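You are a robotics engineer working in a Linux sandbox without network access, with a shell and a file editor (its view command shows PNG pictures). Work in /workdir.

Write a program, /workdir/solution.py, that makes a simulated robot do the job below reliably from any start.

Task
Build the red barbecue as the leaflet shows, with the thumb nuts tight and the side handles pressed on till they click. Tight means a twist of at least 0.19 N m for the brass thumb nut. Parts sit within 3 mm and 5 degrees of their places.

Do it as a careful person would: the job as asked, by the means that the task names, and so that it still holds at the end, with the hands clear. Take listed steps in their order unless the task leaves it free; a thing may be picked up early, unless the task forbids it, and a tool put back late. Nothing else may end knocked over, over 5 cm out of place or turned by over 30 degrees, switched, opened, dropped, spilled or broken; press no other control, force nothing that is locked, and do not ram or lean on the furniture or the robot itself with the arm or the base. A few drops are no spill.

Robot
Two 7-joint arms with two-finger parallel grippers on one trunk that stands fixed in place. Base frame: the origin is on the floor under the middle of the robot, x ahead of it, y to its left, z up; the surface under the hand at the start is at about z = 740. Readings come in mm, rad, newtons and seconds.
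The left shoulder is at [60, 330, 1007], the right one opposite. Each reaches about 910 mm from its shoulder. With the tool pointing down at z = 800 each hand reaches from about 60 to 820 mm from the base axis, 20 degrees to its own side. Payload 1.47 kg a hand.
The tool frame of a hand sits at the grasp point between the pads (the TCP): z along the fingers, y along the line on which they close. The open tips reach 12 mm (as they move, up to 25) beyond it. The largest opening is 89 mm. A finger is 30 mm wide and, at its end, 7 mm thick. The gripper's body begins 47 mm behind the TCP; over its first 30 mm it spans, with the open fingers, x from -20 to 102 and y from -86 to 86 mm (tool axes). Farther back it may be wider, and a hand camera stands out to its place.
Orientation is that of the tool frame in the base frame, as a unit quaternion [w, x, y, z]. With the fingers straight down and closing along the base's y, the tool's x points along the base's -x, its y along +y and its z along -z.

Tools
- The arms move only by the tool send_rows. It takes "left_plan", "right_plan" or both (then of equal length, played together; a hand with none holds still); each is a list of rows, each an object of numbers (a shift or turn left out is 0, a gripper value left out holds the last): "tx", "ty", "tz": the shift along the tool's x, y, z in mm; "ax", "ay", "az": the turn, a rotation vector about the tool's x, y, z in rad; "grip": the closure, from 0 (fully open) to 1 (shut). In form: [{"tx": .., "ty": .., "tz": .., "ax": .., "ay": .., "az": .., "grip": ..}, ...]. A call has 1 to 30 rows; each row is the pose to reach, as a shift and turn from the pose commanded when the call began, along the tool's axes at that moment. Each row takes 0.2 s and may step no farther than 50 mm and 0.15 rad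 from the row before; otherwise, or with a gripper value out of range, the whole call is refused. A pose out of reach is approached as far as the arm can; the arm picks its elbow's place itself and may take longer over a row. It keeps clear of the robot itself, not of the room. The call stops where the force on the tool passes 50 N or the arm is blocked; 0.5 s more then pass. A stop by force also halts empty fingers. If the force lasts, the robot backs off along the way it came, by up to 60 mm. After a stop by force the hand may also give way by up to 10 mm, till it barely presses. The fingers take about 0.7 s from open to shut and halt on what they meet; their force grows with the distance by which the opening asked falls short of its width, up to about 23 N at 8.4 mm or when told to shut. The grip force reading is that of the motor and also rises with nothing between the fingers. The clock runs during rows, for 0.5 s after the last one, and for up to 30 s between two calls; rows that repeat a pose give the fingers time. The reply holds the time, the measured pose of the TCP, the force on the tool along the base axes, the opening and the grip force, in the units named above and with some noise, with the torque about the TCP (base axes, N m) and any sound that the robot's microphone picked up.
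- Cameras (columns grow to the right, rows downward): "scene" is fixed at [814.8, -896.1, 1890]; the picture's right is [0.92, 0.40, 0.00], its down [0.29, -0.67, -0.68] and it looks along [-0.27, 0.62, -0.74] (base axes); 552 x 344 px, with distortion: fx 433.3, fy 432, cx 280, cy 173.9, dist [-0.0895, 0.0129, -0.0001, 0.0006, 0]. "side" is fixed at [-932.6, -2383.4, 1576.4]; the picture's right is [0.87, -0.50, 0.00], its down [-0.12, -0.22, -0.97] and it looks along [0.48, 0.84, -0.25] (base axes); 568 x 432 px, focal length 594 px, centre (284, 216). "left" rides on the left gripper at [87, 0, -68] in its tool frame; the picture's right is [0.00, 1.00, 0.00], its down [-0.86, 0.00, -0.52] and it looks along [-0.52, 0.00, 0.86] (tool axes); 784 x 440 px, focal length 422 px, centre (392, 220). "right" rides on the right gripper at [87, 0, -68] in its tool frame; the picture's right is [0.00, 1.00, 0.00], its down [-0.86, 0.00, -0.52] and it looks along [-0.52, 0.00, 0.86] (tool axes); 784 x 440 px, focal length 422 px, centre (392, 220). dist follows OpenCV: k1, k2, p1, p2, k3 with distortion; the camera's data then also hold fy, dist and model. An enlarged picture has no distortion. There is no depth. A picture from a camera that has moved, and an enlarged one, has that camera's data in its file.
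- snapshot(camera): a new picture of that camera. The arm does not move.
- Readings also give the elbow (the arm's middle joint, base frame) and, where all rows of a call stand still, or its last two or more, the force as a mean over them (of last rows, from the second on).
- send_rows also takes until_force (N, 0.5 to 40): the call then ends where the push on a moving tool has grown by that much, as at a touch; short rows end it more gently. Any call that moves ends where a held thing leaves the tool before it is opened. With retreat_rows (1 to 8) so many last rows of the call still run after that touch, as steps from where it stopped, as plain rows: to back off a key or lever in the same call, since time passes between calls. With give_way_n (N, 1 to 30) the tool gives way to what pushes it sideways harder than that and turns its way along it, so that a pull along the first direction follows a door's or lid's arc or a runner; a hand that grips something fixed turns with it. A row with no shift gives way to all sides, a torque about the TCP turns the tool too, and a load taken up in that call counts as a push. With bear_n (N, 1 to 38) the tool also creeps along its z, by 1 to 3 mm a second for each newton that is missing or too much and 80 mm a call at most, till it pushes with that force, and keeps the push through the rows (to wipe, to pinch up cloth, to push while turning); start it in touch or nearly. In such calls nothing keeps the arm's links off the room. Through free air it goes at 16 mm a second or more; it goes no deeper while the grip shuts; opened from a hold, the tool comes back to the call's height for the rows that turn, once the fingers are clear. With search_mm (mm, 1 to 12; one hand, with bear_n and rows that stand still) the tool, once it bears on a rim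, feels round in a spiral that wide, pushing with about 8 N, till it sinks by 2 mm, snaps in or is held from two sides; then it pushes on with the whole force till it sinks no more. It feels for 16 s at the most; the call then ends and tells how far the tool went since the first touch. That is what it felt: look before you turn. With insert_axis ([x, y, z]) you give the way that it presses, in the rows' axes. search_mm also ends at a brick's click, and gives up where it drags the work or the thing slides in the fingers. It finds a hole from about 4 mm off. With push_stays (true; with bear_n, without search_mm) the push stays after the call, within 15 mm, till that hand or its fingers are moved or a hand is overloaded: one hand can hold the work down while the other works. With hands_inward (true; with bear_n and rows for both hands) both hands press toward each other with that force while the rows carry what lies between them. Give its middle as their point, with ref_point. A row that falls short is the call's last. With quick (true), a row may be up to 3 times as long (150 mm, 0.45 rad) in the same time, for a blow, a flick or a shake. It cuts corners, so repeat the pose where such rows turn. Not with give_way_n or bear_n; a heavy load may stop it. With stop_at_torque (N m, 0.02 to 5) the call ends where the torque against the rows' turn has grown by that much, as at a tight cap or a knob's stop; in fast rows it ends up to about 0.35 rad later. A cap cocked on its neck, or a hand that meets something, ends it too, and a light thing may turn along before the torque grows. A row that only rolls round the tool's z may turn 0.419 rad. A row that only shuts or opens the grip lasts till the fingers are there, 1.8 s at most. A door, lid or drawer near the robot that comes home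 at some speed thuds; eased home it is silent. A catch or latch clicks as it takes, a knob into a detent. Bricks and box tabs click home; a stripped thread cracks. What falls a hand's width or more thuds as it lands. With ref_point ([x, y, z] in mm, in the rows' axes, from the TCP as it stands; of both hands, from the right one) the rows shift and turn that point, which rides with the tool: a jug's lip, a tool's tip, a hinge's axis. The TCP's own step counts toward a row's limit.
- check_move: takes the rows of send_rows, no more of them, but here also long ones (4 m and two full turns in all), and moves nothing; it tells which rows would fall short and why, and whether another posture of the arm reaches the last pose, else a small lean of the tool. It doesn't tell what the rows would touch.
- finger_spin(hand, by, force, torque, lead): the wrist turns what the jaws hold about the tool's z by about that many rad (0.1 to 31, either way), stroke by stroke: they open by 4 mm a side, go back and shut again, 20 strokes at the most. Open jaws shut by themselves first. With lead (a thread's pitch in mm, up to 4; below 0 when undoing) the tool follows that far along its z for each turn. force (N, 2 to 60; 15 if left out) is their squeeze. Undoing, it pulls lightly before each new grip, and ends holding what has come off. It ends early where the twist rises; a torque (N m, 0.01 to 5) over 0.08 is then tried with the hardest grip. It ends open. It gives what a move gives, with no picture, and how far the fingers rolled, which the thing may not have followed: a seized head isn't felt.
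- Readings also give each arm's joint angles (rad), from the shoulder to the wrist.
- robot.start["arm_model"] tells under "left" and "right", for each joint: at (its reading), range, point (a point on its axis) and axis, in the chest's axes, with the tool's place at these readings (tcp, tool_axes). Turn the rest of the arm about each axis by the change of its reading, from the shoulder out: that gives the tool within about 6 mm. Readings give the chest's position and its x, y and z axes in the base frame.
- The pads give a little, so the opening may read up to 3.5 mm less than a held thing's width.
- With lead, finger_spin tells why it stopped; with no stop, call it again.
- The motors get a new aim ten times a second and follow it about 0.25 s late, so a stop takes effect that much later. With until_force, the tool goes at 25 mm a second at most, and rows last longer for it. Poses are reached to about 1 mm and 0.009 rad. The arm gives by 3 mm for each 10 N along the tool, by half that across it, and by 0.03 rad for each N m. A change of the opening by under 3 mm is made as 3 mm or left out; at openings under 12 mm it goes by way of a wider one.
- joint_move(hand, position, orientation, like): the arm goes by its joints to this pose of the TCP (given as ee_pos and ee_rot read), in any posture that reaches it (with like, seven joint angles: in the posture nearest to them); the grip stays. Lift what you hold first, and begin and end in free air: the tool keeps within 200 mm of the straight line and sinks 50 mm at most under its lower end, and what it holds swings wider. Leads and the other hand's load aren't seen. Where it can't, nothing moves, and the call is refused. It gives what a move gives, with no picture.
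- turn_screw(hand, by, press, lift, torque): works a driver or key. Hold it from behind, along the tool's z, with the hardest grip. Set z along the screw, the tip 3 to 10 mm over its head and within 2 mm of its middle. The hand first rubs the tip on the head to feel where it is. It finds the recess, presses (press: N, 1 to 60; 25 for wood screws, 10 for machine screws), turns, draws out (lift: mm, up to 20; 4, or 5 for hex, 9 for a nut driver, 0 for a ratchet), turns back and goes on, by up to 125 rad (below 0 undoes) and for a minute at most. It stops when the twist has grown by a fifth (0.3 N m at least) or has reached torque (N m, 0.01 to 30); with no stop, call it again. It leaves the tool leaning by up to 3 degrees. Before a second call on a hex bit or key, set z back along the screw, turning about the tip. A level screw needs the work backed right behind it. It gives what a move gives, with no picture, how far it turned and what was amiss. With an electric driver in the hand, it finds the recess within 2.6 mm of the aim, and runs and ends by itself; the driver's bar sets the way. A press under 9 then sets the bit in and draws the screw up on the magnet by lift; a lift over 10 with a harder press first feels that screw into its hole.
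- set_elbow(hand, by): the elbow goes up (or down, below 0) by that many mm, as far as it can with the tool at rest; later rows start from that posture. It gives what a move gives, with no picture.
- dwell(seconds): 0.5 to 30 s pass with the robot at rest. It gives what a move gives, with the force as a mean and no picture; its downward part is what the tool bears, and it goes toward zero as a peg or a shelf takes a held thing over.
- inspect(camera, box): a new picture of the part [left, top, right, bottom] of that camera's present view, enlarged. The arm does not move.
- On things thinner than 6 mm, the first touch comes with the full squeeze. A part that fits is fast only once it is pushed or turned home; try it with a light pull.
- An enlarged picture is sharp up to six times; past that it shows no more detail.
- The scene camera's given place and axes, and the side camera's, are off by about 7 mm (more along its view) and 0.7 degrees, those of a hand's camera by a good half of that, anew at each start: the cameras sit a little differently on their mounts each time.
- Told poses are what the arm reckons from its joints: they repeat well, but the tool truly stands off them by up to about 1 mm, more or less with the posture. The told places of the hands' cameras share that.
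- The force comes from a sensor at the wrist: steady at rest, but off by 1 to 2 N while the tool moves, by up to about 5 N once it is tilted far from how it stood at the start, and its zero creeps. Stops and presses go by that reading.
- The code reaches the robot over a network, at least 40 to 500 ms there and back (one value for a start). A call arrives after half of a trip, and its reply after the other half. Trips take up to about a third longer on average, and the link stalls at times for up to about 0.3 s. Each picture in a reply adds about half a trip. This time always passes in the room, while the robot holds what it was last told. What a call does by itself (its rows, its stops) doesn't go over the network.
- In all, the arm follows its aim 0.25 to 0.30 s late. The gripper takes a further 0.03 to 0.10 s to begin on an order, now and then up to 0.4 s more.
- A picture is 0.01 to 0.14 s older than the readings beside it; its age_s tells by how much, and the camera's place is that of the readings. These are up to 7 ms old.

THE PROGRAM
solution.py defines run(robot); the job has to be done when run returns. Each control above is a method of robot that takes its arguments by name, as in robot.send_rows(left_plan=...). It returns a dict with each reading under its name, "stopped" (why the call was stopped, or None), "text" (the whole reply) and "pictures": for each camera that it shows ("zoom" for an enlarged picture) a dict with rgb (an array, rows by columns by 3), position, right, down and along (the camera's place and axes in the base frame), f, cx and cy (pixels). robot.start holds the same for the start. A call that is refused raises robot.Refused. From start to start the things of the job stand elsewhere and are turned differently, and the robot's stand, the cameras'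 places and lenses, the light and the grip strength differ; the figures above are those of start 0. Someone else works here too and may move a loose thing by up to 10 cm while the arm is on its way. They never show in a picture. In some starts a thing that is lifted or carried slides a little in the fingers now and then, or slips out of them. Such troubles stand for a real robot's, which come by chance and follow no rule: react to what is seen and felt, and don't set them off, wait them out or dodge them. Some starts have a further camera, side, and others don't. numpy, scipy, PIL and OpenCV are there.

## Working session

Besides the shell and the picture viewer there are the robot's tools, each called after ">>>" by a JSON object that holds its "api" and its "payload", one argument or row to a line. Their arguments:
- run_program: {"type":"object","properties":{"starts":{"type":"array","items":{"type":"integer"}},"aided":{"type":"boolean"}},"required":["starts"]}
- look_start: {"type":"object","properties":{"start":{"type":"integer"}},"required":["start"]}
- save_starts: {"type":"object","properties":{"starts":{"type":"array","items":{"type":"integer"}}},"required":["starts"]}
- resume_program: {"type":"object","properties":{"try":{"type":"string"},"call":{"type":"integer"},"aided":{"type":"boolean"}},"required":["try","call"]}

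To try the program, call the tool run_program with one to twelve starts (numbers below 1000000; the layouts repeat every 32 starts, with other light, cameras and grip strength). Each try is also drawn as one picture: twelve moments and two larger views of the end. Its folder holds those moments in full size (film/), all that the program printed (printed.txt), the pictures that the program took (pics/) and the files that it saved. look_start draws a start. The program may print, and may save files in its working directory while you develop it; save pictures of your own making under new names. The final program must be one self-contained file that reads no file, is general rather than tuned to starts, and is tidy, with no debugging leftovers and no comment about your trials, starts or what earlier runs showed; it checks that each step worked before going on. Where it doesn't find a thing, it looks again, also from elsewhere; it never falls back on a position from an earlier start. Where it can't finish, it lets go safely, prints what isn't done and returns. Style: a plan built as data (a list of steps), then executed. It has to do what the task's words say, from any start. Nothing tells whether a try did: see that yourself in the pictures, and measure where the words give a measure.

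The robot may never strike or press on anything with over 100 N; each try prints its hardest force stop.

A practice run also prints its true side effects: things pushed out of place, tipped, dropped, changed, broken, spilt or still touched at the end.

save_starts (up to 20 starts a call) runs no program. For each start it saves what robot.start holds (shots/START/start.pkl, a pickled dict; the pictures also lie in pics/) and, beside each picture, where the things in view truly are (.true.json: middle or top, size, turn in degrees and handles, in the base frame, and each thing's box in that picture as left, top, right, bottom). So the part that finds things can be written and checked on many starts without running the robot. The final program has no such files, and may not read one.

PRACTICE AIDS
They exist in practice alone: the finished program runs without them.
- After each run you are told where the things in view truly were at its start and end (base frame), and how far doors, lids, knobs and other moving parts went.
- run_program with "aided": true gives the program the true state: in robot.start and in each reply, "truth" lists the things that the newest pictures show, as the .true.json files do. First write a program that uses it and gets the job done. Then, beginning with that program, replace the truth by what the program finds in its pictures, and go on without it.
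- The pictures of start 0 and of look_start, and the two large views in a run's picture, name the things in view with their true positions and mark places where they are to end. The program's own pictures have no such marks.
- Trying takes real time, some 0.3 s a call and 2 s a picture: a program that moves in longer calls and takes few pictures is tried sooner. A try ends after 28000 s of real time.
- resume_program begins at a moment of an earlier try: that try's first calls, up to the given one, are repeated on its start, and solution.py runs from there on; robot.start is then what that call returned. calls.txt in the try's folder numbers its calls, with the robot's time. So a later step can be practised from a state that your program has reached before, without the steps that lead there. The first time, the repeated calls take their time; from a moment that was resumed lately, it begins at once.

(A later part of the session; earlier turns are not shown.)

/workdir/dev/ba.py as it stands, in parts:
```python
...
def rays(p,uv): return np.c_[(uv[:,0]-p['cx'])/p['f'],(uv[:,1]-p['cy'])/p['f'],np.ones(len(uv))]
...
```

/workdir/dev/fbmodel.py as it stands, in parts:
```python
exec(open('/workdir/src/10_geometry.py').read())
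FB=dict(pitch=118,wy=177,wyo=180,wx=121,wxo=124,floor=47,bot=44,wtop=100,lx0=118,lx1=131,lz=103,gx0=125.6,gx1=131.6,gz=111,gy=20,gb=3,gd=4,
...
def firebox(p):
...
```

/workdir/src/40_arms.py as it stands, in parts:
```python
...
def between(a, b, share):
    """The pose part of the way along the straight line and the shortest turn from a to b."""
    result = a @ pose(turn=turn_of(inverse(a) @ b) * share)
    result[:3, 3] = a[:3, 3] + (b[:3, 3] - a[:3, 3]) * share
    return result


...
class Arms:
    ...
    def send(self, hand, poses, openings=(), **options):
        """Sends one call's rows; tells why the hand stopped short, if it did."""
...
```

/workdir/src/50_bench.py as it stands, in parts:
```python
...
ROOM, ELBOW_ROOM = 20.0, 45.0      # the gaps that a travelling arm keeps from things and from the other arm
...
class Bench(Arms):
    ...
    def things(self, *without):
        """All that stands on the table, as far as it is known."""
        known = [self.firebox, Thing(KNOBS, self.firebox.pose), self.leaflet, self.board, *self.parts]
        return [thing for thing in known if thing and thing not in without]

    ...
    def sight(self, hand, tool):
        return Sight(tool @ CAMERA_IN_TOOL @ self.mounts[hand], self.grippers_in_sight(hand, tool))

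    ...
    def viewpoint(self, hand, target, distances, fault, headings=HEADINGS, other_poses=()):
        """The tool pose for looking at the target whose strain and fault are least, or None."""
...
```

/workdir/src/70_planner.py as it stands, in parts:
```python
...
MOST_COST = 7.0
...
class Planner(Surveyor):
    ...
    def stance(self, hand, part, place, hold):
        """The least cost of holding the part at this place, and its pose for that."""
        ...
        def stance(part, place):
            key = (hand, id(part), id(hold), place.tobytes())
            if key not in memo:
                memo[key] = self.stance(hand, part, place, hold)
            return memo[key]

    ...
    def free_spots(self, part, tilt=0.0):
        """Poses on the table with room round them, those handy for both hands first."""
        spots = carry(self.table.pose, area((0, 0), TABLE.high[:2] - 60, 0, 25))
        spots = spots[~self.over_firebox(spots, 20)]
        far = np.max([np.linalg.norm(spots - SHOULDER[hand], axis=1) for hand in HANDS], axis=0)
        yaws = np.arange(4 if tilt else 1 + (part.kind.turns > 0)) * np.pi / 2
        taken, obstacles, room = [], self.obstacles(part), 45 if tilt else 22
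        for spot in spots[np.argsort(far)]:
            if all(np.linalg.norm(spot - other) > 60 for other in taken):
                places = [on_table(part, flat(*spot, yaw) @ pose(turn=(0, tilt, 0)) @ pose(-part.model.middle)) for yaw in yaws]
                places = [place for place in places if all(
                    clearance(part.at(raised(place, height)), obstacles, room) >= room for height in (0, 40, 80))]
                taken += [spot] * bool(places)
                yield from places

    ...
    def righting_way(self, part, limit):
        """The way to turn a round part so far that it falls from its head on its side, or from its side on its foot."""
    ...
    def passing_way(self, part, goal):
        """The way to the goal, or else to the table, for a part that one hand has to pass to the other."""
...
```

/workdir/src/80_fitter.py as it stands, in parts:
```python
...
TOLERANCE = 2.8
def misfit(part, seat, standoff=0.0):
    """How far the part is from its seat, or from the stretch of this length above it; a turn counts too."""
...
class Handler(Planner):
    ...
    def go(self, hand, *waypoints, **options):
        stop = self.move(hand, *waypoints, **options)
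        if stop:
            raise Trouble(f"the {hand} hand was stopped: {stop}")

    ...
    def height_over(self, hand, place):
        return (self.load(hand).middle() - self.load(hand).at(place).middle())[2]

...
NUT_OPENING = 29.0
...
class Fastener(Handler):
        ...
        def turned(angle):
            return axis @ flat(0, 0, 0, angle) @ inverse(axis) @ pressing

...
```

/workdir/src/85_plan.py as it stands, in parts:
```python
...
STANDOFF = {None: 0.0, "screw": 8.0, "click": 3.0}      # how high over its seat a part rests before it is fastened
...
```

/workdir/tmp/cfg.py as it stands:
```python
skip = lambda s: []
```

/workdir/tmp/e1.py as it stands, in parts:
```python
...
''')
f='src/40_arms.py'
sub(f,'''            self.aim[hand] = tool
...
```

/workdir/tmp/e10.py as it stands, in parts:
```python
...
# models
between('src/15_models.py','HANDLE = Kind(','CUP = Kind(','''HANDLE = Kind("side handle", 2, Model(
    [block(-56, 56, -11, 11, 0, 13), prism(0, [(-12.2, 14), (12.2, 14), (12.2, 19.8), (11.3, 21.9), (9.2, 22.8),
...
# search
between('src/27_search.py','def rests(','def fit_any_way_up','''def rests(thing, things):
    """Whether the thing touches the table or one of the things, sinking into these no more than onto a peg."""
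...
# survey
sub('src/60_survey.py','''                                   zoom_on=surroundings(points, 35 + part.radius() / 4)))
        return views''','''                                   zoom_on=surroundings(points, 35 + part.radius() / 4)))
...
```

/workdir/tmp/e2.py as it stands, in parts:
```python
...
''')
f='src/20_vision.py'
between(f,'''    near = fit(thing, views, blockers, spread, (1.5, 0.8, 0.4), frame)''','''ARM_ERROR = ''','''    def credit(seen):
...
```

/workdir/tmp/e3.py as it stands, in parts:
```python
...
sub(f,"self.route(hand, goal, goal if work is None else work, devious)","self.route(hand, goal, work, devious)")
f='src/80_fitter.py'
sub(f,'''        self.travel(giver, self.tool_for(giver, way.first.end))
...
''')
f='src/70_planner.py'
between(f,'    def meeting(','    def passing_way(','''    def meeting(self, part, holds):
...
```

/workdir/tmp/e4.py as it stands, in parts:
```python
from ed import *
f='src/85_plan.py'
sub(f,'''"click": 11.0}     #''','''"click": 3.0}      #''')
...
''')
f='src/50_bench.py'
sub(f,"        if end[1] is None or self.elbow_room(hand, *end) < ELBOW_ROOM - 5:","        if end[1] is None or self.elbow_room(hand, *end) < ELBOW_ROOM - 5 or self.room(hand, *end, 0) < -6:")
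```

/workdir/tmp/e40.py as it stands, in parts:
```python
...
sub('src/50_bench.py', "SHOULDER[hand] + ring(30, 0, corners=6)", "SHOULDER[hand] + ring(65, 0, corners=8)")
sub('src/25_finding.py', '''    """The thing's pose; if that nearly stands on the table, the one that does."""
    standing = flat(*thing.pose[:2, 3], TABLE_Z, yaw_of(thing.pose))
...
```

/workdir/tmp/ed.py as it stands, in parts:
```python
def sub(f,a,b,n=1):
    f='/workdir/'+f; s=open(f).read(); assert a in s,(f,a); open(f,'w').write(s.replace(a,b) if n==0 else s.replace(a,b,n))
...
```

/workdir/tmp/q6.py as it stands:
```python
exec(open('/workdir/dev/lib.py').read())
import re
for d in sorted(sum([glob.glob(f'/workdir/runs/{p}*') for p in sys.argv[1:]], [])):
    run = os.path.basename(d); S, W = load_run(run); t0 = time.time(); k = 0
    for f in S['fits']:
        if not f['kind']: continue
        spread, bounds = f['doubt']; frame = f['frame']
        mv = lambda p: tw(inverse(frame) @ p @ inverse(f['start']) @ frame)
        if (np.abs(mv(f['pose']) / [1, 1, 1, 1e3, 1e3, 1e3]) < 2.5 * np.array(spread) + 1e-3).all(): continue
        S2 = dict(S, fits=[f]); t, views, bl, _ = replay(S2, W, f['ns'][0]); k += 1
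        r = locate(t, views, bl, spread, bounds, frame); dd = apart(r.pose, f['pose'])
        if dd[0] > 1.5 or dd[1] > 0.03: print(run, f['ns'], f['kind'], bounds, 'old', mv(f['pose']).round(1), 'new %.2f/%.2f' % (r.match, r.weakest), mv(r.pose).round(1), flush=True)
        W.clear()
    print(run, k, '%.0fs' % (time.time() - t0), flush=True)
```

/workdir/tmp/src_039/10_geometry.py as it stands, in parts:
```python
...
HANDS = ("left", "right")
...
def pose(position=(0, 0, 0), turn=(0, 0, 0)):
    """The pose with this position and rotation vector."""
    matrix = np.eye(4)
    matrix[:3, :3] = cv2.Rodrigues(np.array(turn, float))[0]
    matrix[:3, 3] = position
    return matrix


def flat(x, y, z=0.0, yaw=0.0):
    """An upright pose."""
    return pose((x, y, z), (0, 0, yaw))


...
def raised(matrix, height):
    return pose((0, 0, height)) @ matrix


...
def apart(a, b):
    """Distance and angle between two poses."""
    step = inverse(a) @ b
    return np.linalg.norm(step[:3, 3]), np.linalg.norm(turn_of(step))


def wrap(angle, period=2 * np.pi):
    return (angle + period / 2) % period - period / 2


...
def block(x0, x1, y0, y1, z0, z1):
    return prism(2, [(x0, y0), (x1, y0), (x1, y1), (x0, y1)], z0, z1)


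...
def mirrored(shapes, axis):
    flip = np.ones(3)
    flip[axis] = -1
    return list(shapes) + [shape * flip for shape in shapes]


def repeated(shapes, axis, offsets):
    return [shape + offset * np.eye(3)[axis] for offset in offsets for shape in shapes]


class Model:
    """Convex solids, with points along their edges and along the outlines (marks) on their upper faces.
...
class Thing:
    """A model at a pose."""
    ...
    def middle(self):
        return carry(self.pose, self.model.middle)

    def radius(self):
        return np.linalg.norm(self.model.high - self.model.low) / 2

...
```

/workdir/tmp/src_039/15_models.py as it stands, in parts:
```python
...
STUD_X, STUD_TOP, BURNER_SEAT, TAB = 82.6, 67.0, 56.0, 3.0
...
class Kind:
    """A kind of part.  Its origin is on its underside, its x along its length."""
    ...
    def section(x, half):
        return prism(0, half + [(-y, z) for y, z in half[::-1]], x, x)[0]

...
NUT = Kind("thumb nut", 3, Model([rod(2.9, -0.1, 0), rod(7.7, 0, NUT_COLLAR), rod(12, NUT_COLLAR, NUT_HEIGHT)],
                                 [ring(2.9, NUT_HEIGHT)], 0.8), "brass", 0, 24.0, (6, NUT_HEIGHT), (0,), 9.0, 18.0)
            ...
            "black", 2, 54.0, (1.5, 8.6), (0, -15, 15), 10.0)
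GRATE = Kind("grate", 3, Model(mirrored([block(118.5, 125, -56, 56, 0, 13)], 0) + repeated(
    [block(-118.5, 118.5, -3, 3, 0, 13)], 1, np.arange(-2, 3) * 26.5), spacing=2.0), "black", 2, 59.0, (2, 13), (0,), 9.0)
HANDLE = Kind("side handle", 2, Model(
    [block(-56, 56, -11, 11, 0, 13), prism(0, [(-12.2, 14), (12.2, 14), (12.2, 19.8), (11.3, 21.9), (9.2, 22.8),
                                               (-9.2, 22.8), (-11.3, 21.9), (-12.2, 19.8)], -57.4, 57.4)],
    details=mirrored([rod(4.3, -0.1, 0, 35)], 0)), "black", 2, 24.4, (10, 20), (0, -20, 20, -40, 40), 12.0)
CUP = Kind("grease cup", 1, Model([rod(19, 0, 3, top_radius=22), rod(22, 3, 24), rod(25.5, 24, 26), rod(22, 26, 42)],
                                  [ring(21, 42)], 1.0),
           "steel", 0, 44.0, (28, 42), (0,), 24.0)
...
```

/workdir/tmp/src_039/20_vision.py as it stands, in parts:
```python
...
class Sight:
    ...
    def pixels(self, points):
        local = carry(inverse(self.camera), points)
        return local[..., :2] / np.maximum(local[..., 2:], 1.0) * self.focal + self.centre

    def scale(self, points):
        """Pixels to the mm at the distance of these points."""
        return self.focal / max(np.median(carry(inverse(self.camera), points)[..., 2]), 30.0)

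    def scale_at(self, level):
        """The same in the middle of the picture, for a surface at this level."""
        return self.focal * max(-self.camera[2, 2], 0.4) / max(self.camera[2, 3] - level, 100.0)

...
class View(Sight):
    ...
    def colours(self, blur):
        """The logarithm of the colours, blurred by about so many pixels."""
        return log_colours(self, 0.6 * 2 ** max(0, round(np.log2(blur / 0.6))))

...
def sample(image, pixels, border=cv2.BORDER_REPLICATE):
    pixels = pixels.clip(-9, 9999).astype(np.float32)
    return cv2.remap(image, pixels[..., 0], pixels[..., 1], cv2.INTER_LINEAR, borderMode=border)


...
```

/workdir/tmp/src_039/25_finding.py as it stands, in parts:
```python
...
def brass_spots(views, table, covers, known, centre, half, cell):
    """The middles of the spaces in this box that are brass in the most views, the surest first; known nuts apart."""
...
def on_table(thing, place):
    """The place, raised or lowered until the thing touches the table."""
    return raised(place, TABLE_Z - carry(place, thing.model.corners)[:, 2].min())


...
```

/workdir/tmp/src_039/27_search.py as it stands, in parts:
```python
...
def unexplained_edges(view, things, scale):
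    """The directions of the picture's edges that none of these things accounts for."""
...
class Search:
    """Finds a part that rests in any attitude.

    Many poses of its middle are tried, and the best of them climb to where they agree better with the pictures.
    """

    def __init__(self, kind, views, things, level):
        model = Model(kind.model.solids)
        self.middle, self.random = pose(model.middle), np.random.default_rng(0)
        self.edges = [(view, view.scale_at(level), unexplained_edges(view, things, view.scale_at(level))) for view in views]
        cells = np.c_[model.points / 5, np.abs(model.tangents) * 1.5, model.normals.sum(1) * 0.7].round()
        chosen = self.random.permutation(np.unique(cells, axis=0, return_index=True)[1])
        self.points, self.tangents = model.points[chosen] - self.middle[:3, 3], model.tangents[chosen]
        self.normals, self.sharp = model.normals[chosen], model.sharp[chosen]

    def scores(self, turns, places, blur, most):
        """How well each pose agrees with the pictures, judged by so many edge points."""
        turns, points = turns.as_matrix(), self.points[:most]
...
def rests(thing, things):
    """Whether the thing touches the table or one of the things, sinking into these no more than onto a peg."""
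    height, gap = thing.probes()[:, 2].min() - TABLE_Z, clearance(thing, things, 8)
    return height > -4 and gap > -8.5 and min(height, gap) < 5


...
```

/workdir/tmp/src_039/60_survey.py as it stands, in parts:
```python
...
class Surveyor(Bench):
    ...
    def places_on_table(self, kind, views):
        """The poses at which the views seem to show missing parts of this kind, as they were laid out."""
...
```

View /workdir/tmp/a.png

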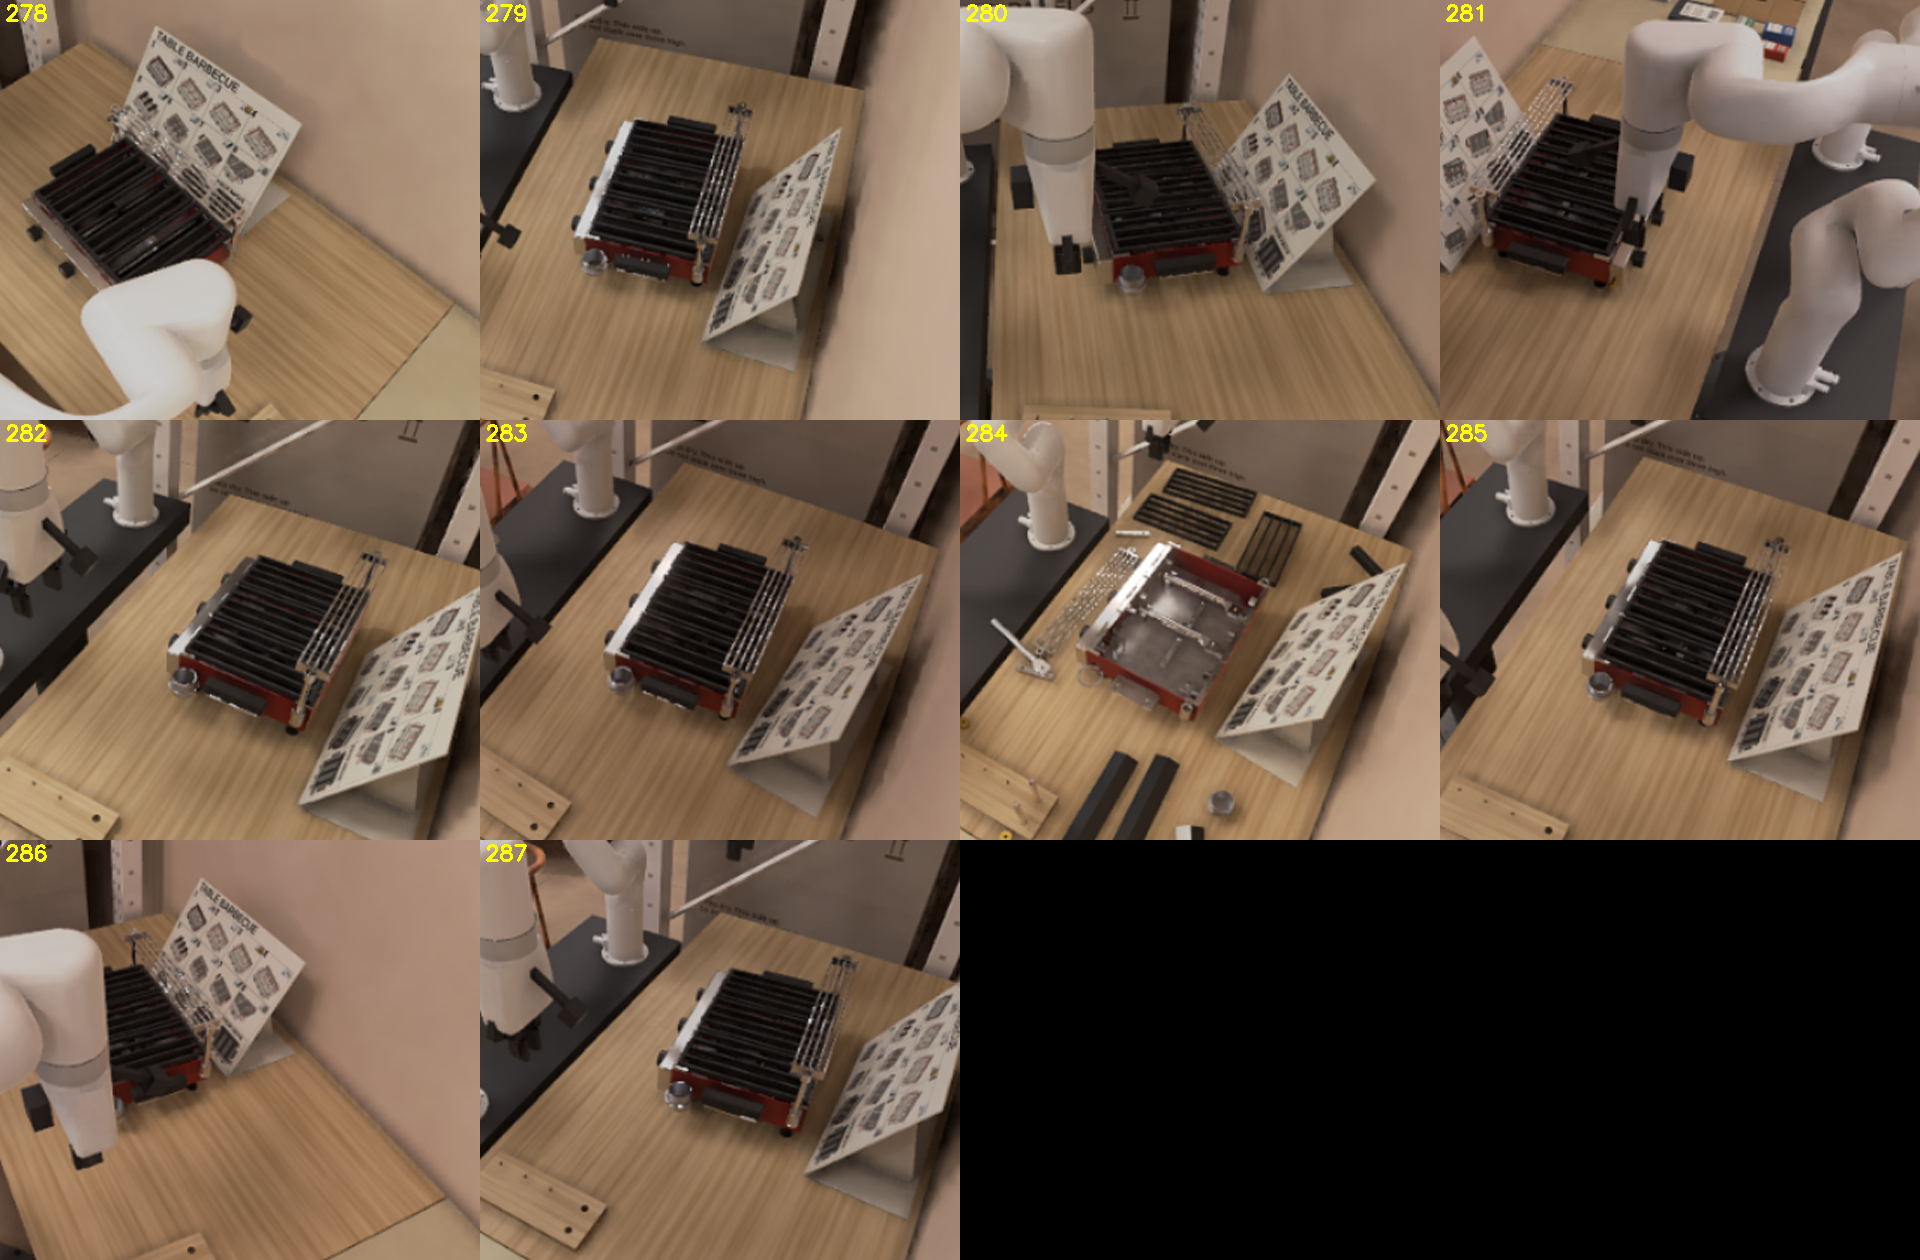

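```bash
cd /workdir && awk 'length > 120 {print FILENAME":"FNR": "$0}' src/*.py | sed 's/src\///'
```

```text
10_geometry.py:178:             a, b = ((side.T[..., None] - points[:, None]) / rays[:, None] for side in (low - abs(margin), high + abs(margin)))
15_models.py:48:               prism(0, [(half, tip - 40), (half + 15, tip - 40), (elbow_y + 5, elbow_z + 4), (elbow_y + 5, elbow_z - 12),
15_models.py:87:     neck = np.array([section(-14.8, [(13.9, 0), (14, 2.7), (13.9, TAB)]), section(-32.1, [(5, 1.5), (9.3, 9.4), (5, 17.7)])])
15_models.py:104:     [block(-118.5, 118.5, -3, 3, 0, 13)], 1, np.arange(-2, 3) * 26.5), spacing=2.0), "black", 2, 59.0, (2, 13), (0,), 9.0)
20_vision.py:109:         spots = self.across[:, None] * offsets[:, None] + along[:, None] * max(1.5, 0.4 * scale) * np.c_[-1:2][..., None, None]
20_vision.py:112:             profile = sum(sample(picture.colours(max(step, 0.12 * scale)), pixels[:, None] + line) for line in spots) / 3
20_vision.py:122:         self.offsets = offsets[2:-2] + step * peak * 0.5 * (after - before) / (np.abs(2 * middle - before - after) + 1e-6)
25_finding.py:97:             beaten = (np.abs(wrap(peaks[:rank, 1] - turn, len(yaws))) < 3) & (np.abs(peaks[:rank, 2:] - cell) < 4).all(1)
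25_finding.py:132:         score += sample(cv2.GaussianBlur(brass, (0, 0), 4 * view.scale_at(centre[2])), view.pixels(points), cv2.BORDER_CONSTANT)
27_search.py:16:         known[(*pixels.round().astype(int).T[::-1], np.round(np.arctan2(down, right) * 12 / np.pi).astype(int) % 12)] = True
27_search.py:33:         self.edges = [(view, view.scale_at(level), unexplained_edges(view, things, view.scale_at(level))) for view in views]
27_search.py:47:             shown = np.where(self.sharp[:most], length * (np.maximum(first, second) > 0), (length - np.abs(first + second)).clip(0))
27_search.py:55:         return self.scores(Rotation.from_matrix(middle[:, :3, :3]), middle[:, :3, 3], 1.0, 400)[0] > 0.028 * len(self.edges)
27_search.py:67:         steps = self.random.normal(size=(len(places), brood, 6)) * self.random.uniform(size=(len(places), brood, 1)) * blur
27_search.py:78:         turns = Rotation.from_euler("ZYX", angles + self.random.integers(4, size=(count, 3)) * (np.pi / 2, 0, np.pi / 2))
27_search.py:87:         for blur, climbers, most in ((7, 300, 40), (5, 300, 60), (4, 200, 80), (3, 150, 100), (2, 100, 150), (1.5, 60, 250)):
27_search.py:115:         return seen.count * (seen.match - 0.25) * upright * (1.0 if rests(Thing(kind.model, seen.pose), things) else 0.6)
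40_arms.py:82:             self.aim[hand] = min(subdivided(start, poses, 0.3, 0.004), key=lambda passed: np.dot(apart(passed, tool), (1, 80)))
50_bench.py:114:                 if all(self.room(hand, at, knee[1] if joints is None else joints, ROOM) >= least for at, joints in line):
50_bench.py:139:         """The posture for the goal: near the one that was planned for the work beyond it, or else near the present one."""
50_bench.py:144:         """The lowest clear way to the goal: its straight beginning, the stances to swing through, and its straight end."""
50_bench.py:174:             waypoints = [end for start, end in zip([self.aim[hand]] + waypoints, waypoints) if apart(start, end)[0] > 0.01]
60_survey.py:84:         """Corrects each view's camera by the firebox, which may first be found anew; tells whether any view shows it."""
60_survey.py:88:             seen = fit(whole.at(standing.pose), [view], blockers, (1, 1, 1, 0.003, 0.003, 0.003), (1.5, 0.8, 0.4), view.camera)
60_survey.py:137:             self.parts += [Part(kind.model, place, kind, rough=kind is NUT) for place in self.places_on_table(kind, views)]
60_survey.py:158:             spots = brass_spots(views, self.table, self.things(self.board, *self.parts), self.parts, centre, (16, 16, 16), 2)
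60_survey.py:197:         """Looks for a part that isn't for sure where it was, ever farther round it, and for other things that have moved."""
70_planner.py:57:             holds.append((abs(along) / 50 + 1.2 * lean + shallow / 10, lengthwise @ pose(turn=(roll + skew, 0, 0)) @ tool))
70_planner.py:139:         return max(strain, strain_above) + 0.02 * (8 - gap) ** 2 + 0.2 * (15 - limb_gap) + extra if gap > 0.5 else np.inf
70_planner.py:188:                 places = [on_table(part, flat(*spot, yaw) @ pose(turn=(0, tilt, 0)) @ pose(-part.model.middle)) for yaw in yaws]
70_planner.py:224:             return min([limit] + [cost + self.stance(hand, part, place, hold)[0] for cost, hold in plain for hand in HANDS])
70_planner.py:310:                 best = self.righting_way(part, 2 * MOST_COST) if part.kind in (NUT, CUP) else self.passing_way(part, goal)
80_fitter.py:176:             motion = sight.motion(points, tangents, frame)[2] / sight.scale(points) / lever if len(points) else np.zeros((1, 6))
80_fitter.py:189:             stance, _ = self.viewpoint(other, part.middle() + (0, aside, hover / 3), (300 + part.radius() / 2, 480), fault,
80_fitter.py:223:         """Holds the part over a place and measures it there, a second time if it has slid so that it has to be turned."""
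80_fitter.py:235:         """Lines the part in the hand up by sight, and lowers it to no more than the standoff over a seat in the firebox."""
80_fitter.py:253:             self.go(hand, raised(self.aim[hand], max(entry - self.height_over(hand, place), 5)), step=4.0, until_force=18)
80_fitter.py:317:         stop = self.send(hand, (forth + forth[::-1]) * count, np.repeat([0, NUT_OPENING] * count, len(forth)), **options)
85_plan.py:104:         seated = [part for part in parts if misfit(part, self.firebox.pose @ step.seat, STANDOFF[step.fastening]) < TOLERANCE]
```

```bash
cd /workdir/tmp && cat > e5.py <<'EOF'
from ed import *
f='src/10_geometry.py'
sub(f,"""            a, b = ((side.T[..., None] - points[:, None]) / rays[:, None] for side in (low - abs(margin), high + abs(margin)))
""","""            a, b = ((side.T[..., None] - points[:, None]) / rays[:, None]
                    for side in (low - abs(margin), high + abs(margin)))
""")
f='src/15_models.py'
sub(f,"""(elbow_y + 5, elbow_z + 4), (elbow_y + 5, elbow_z - 12),
                        (half, elbow_z - 12)]""","""(elbow_y + 5, elbow_z + 4),
                        (elbow_y + 5, elbow_z - 12), (half, elbow_z - 12)]""")
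sub(f,"(13.9, TAB)]), section(","(13.9, TAB)]),\n                     section(")
between(f,'GRATE = Kind(','HANDLE = Kind(','''GRATE = Kind("grate", 3, Model(
    mirrored([block(118.5, 125, -56, 56, 0, 13)], 0)
    + repeated([block(-118.5, 118.5, -3, 3, 0, 13)], 1, np.arange(-2, 3) * 26.5), spacing=2.0),
    "black", 2, 59.0, (2, 13), (0,), 9.0)
''')
f='src/20_vision.py'
sub(f,"""        spots = self.across[:, None] * offsets[:, None] + along[:, None] * max(1.5, 0.4 * scale) * np.c_[-1:2][..., None, None]
""","""        lines = [self.across[:, None] * offsets[:, None] + along[:, None] * max(1.5, 0.4 * scale) * side
                 for side in (-1, 0, 1)]
""")
sub(f,"""            profile = sum(sample(picture.colours(max(step, 0.12 * scale)), pixels[:, None] + line) for line in spots) / 3
""","""            image = picture.colours(max(step, 0.12 * scale))
            profile = sum(sample(image, pixels[:, None] + line) for line in lines) / 3
""")
sub(f,"""        self.offsets = offsets[2:-2] + step * peak * 0.5 * (after - before) / (np.abs(2 * middle - before - after) + 1e-6)
""","""        bend = np.abs(2 * middle - before - after) + 1e-6
        self.offsets = offsets[2:-2] + step * peak * 0.5 * (after - before) / bend
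""")
f='src/25_finding.py'
sub(f,"""            beaten = (np.abs(wrap(peaks[:rank, 1] - turn, len(yaws))) < 3) & (np.abs(peaks[:rank, 2:] - cell) < 4).all(1)
            if not beaten.any():
""","""            beside = (np.abs(peaks[:rank, 2:] - cell) < 4).all(1)
            if not (beside & (np.abs(wrap(peaks[:rank, 1] - turn, len(yaws))) < 3)).any():
""")
sub(f,"""        score += sample(cv2.GaussianBlur(brass, (0, 0), 4 * view.scale_at(centre[2])), view.pixels(points), cv2.BORDER_CONSTANT)
""","""        brass = cv2.GaussianBlur(brass, (0, 0), 4 * view.scale_at(centre[2]))
        score += sample(brass, view.pixels(points), cv2.BORDER_CONSTANT)
""")
f='src/27_search.py'
sub(f,"""        known[(*pixels.round().astype(int).T[::-1], np.round(np.arctan2(down, right) * 12 / np.pi).astype(int) % 12)] = True
""","""        columns, rows = pixels.round().astype(int).T
        known[rows, columns, np.round(np.arctan2(down, right) * 12 / np.pi).astype(int) % 12] = True
""")
sub(f,"""        self.edges = [(view, view.scale_at(level), unexplained_edges(view, things, view.scale_at(level))) for view in views]
""","""        self.edges = [(view, view.scale_at(level), unexplained_edges(view, things, view.scale_at(level)))
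                      for view in views]
""")
sub(f,"(np.maximum(first, second) > 0), (length","(np.maximum(first, second) > 0),\n                             (length")
sub(f,"""        return self.scores(Rotation.from_matrix(middle[:, :3, :3]), middle[:, :3, 3], 1.0, 400)[0] > 0.028 * len(self.edges)
""","""        score = self.scores(Rotation.from_matrix(middle[:, :3, :3]), middle[:, :3, 3], 1.0, 400)[0]
        return score > 0.028 * len(self.edges)
""")
sub(f,"""        steps = self.random.normal(size=(len(places), brood, 6)) * self.random.uniform(size=(len(places), brood, 1)) * blur
""","""        steps = self.random.normal(size=(len(places), brood, 6))
        steps *= self.random.uniform(size=(len(places), brood, 1)) * blur
""")
sub(f,"""        turns = Rotation.from_euler("ZYX", angles + self.random.integers(4, size=(count, 3)) * (np.pi / 2, 0, np.pi / 2))
""","""        angles += self.random.integers(4, size=(count, 3)) * (np.pi / 2, 0, np.pi / 2)
        turns = Rotation.from_euler("ZYX", angles)
""")
sub(f,"""in ((7, 300, 40), (5, 300, 60), (4, 200, 80), (3, 150, 100), (2, 100, 150), (1.5, 60, 250)):""","""in self.ROUNDS:""")
sub(f,'''agree better with the pictures.
    """

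''','''agree better with the pictures.
    """

    # The blur in mm, the poses that climb, and the edge points that they are judged by.
    ROUNDS = ((7, 300, 40), (5, 300, 60), (4, 200, 80), (3, 150, 100), (2, 100, 150), (1.5, 60, 250))

''')
sub(f,"""        return seen.count * (seen.match - 0.25) * upright * (1.0 if rests(Thing(kind.model, seen.pose), things) else 0.6)
""","""        resting = 1.0 if rests(Thing(kind.model, seen.pose), things) else 0.6
        return seen.count * (seen.match - 0.25) * upright * resting
""")
f='src/40_arms.py'
sub(f,"0.3, 0.004), key=lambda","0.3, 0.004),\n                                 key=lambda")
f='src/50_bench.py'
sub(f,"""                if all(self.room(hand, at, knee[1] if joints is None else joints, ROOM) >= least for at, joints in line):""","""                if all(self.room(hand, at, knee[1] if joints is None else joints, ROOM) >= least
                       for at, joints in line):""")
sub(f,"The posture for the goal: near the one that was planned for the work beyond it, or else near the present one.","The posture for the goal: near the one planned for the work beyond it, or else near the present one.")
sub(f,"The lowest clear way to the goal: its straight beginning, the stances to swing through, and its straight end.","The lowest clear way to the goal: its straight beginning, the stances to swing through, its straight end.")
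sub(f,"""            waypoints = [end for start, end in zip([self.aim[hand]] + waypoints, waypoints) if apart(start, end)[0] > 0.01]
""","""            stretches = itertools.pairwise([self.aim[hand], *waypoints])
            waypoints = [end for start, end in stretches if apart(start, end)[0] > 0.01]
""")
f='src/60_survey.py'
sub(f,"Corrects each view's camera by the firebox, which may first be found anew; tells whether any view shows it.","Corrects each view's camera by the firebox, which may first be found anew; tells whether any shows it.")
sub(f,"(1.5, 0.8, 0.4), view.camera)\n            if seen.match > 0.38","(1.5, 0.8, 0.4),\n                       view.camera)\n            if seen.match > 0.38")
sub(f,"rough=kind is NUT) for place in self.places_on_table(kind, views)]","rough=kind is NUT)\n                           for place in self.places_on_table(kind, views)]")
sub(f,"""            spots = brass_spots(views, self.table, self.things(self.board, *self.parts), self.parts, centre, (16, 16, 16), 2)
""","""            covers = self.things(self.board, *self.parts)
            spots = brass_spots(views, self.table, covers, self.parts, centre, (16, 16, 16), 2)
""")
sub(f,"Looks for a part that isn't for sure where it was, ever farther round it, and for other things that have moved.","Looks for a part ever farther round where it last was, and for other things that have moved.")
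f='src/70_planner.py'
sub(f,"""            holds.append((abs(along) / 50 + 1.2 * lean + shallow / 10, lengthwise @ pose(turn=(roll + skew, 0, 0)) @ tool))
""","""            holds.append((abs(along) / 50 + 1.2 * lean + shallow / 10,
                          lengthwise @ pose(turn=(roll + skew, 0, 0)) @ tool))
""")
sub(f,"""        return max(strain, strain_above) + 0.02 * (8 - gap) ** 2 + 0.2 * (15 - limb_gap) + extra if gap > 0.5 else np.inf
""","""        cramp = 0.02 * (8 - gap) ** 2 + 0.2 * (15 - limb_gap) if gap > 0.5 else np.inf
        return max(strain, strain_above) + cramp + extra
""")
sub(f,"""                places = [on_table(part, flat(*spot, yaw) @ pose(turn=(0, tilt, 0)) @ pose(-part.model.middle)) for yaw in yaws]
""","""                places = [on_table(part, flat(*spot, yaw) @ attitude) for yaw in yaws]
""")
sub(f,"""        taken, obstacles, room = [], self.obstacles(part), 45 if tilt else 22
""","""        attitude = pose(turn=(0, tilt, 0)) @ pose(-part.model.middle)
        taken, obstacles, room = [], self.obstacles(part), 45 if tilt else 22
""")
sub(f,"""            return min([limit] + [cost + self.stance(hand, part, place, hold)[0] for cost, hold in plain for hand in HANDS])
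""","""            costs = [cost + self.stance(hand, part, place, hold)[0] for cost, hold in plain for hand in HANDS]
            return min([limit] + costs)
""")
sub(f,"""                best = self.righting_way(part, 2 * MOST_COST) if part.kind in (NUT, CUP) else self.passing_way(part, goal)
""","""                tumbles = part.kind in (NUT, CUP)
                best = self.righting_way(part, 2 * MOST_COST) if tumbles else self.passing_way(part, goal)
""")
f='src/80_fitter.py'
sub(f,"""            motion = sight.motion(points, tangents, frame)[2] / sight.scale(points) / lever if len(points) else np.zeros((1, 6))
""","""            if not len(points):
                return 0.0
            motion = sight.motion(points, tangents, frame)[2] / sight.scale(points) / lever
""")
sub(f,"""            stance, _ = self.viewpoint(other, part.middle() + (0, aside, hover / 3), (300 + part.radius() / 2, 480), fault,
                                       other_poses=""","""            stance, _ = self.viewpoint(other, part.middle() + (0, aside, hover / 3), (300 + part.radius() / 2, 480),
                                       fault, other_poses=""")
sub(f,"Holds the part over a place and measures it there, a second time if it has slid so that it has to be turned.","Holds the part over a place and measures it there; twice if it has slid so that it has to be turned.")
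sub(f,"Lines the part in the hand up by sight, and lowers it to no more than the standoff over a seat in the firebox.","Lines the part in the hand up by sight, and lowers it to at most the standoff over a seat in the firebox.")
sub(f,"""            self.go(hand, raised(self.aim[hand], max(entry - self.height_over(hand, place), 5)), step=4.0, until_force=18)
""","""            rise = max(entry - self.height_over(hand, place), 5)
            self.go(hand, raised(self.aim[hand], rise), step=4.0, until_force=18)
""")
sub(f,"""        stop = self.send(hand, (forth + forth[::-1]) * count, np.repeat([0, NUT_OPENING] * count, len(forth)), **options)
""","""        openings = np.repeat([0, NUT_OPENING] * count, len(forth))
        stop = self.send(hand, (forth + forth[::-1]) * count, openings, **options)
""")
f='src/85_plan.py'
sub(f,"""        seated = [part for part in parts if misfit(part, self.firebox.pose @ step.seat, STANDOFF[step.fastening]) < TOLERANCE]
""","""        seat, standoff = self.firebox.pose @ step.seat, STANDOFF[step.fastening]
        seated = [part for part in parts if misfit(part, seat, standoff) < TOLERANCE]
""")
EOF
python3 e5.py; cd ..; awk 'length > 120 {print FILENAME":"FNR": "$0}' src/*.py; ./build.sh; python3 -m pyflakes solution.py 2>&1 | head; ls tmp/*.py | tr '\n' ' '; cat tmp/det.py | head -30
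```

```text
python3.13: No module named pyflakes
tmp/all.py tmp/cal.py tmp/cfg.py tmp/crop.py tmp/d204.py tmp/det.py tmp/det2.py tmp/drops.py tmp/e1.py tmp/e10.py tmp/e11.py tmp/e12.py tmp/e2.py tmp/e3.py tmp/e4.py tmp/e40.py tmp/e5.py tmp/ed.py tmp/ends.py tmp/f1.py tmp/f2.py tmp/f3.py tmp/f4.py tmp/f5.py tmp/f6.py tmp/fbt.py tmp/g.py tmp/h1.py tmp/h2.py tmp/hm.py tmp/hstat.py tmp/land.py tmp/lean.py tmp/mem.py tmp/n2.py tmp/n3.py tmp/nut.py tmp/nutf.py tmp/nutv.py tmp/plan.py tmp/plan32.py tmp/press.py tmp/q.py tmp/q1.py tmp/q2.py tmp/q3.py tmp/q4.py tmp/q5.py tmp/q6.py tmp/q7.py tmp/q8.py tmp/q9.py tmp/reg.py tmp/reg2.py tmp/s1.py tmp/s2.py tmp/s3.py tmp/show.py tmp/show2.py tmp/simp.py tmp/srch.py tmp/t.py tmp/t1.py tmp/t2.py tmp/tab.py tmp/tab2.py tmp/top.py tmp/tr.py tmp/tru.py tmp/z.py tmp/zoom.py import sys; sys.path.insert(0,'/workdir/dev')
from lib import *
from mock import Mock
NAME={'short burner tube':BURNER,'short heat tent':TENT,'narrow iron grate':GRATE,'flame channel':CHANNEL,'rack post':POST,'warming rack':RACK,'grease cup':CUP}
for r in sys.argv[1:]:
    s=int(r.split('start')[1]); S,W=load_run(r); V=[W[n] for n in S['survey'][:18]]; t0=time.time()
    for v in V: v.camera,v.mount=v.told,np.eye(4)
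    b=Surveyor(Mock()); b.firebox=Thing(FIREBOX,truthF(s)@flat(6,-5,0,.01)); b.leaflet=Thing(LEAFLET,b.firebox.pose@flat(150,0)); b.table=Thing(TABLE,flat(*b.firebox.pose[:2,3],740))
    print(r,calibrate(b.firebox,V,b.mounts,True),calibrate(b.firebox,V,b.mounts,False),tw(inverse(truthF(s))@b.firebox.pose),[tw(m) for m in b.mounts.values()],'%.0fs'%(time.time()-t0))
    b.find_table_and_leaflet(V); b.find_parts(V); T=truth(s)
    err = lambda p: min([np.linalg.norm(p.middle()[:2] - t['centre'][:2]) for t in T if NAME.get(t['name']) is p.kind] + [-1] * (p.kind in (NUT, HANDLE)))
    print('   ',' '.join(f'{p.kind.name[-4:]}:{err(p):.0f}' if p.kind is not NUT else str(p.pose[:3,3].round()) for p in b.parts), 'missing', [k.name for k in KINDS if b.missing(k)],'%.0fs'%(time.time()-t0))
    S.update(mounts=b.mounts,firebox=b.firebox.pose,table=b.table.pose,leaflet=b.leaflet.pose,board=b.board and b.board.pose,parts=[(p.kind.name,p.pose,False) for p in b.parts]); pickle.dump(S,open(f'/workdir/runs/{r}/state.pkl','wb'))
```

```bash
cd /workdir && ls && wc -l src/* solution.py && cat build.sh && (timeout 500 python3 tmp/q6.py 040_start278 2>&1 | tail -20)
```

```text
__pycache__
build.sh
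dev
pics
runs
shots
solution.py
src
start0
tmp
   241 src/10_geometry.py
   122 src/15_models.py
   294 src/20_vision.py
   208 src/25_finding.py
   132 src/27_search.py
    88 src/30_kinematics.py
   114 src/40_arms.py
   241 src/50_bench.py
   252 src/60_survey.py
   318 src/70_planner.py
   364 src/80_fitter.py
   194 src/85_plan.py
  2568 solution.py
  5136 total
#!/bin/bash
# build.sh            -> clean solution.py
# build.sh dev/x.py   -> solution.py with hooks and an experiment's own run()
cd /workdir
cat src/*.py > solution.py
if [ -n "$1" ]; then cat dev/hooks.py "$@" >> solution.py; fi
python3 -m py_compile solution.py
040_start278 7 2s
```

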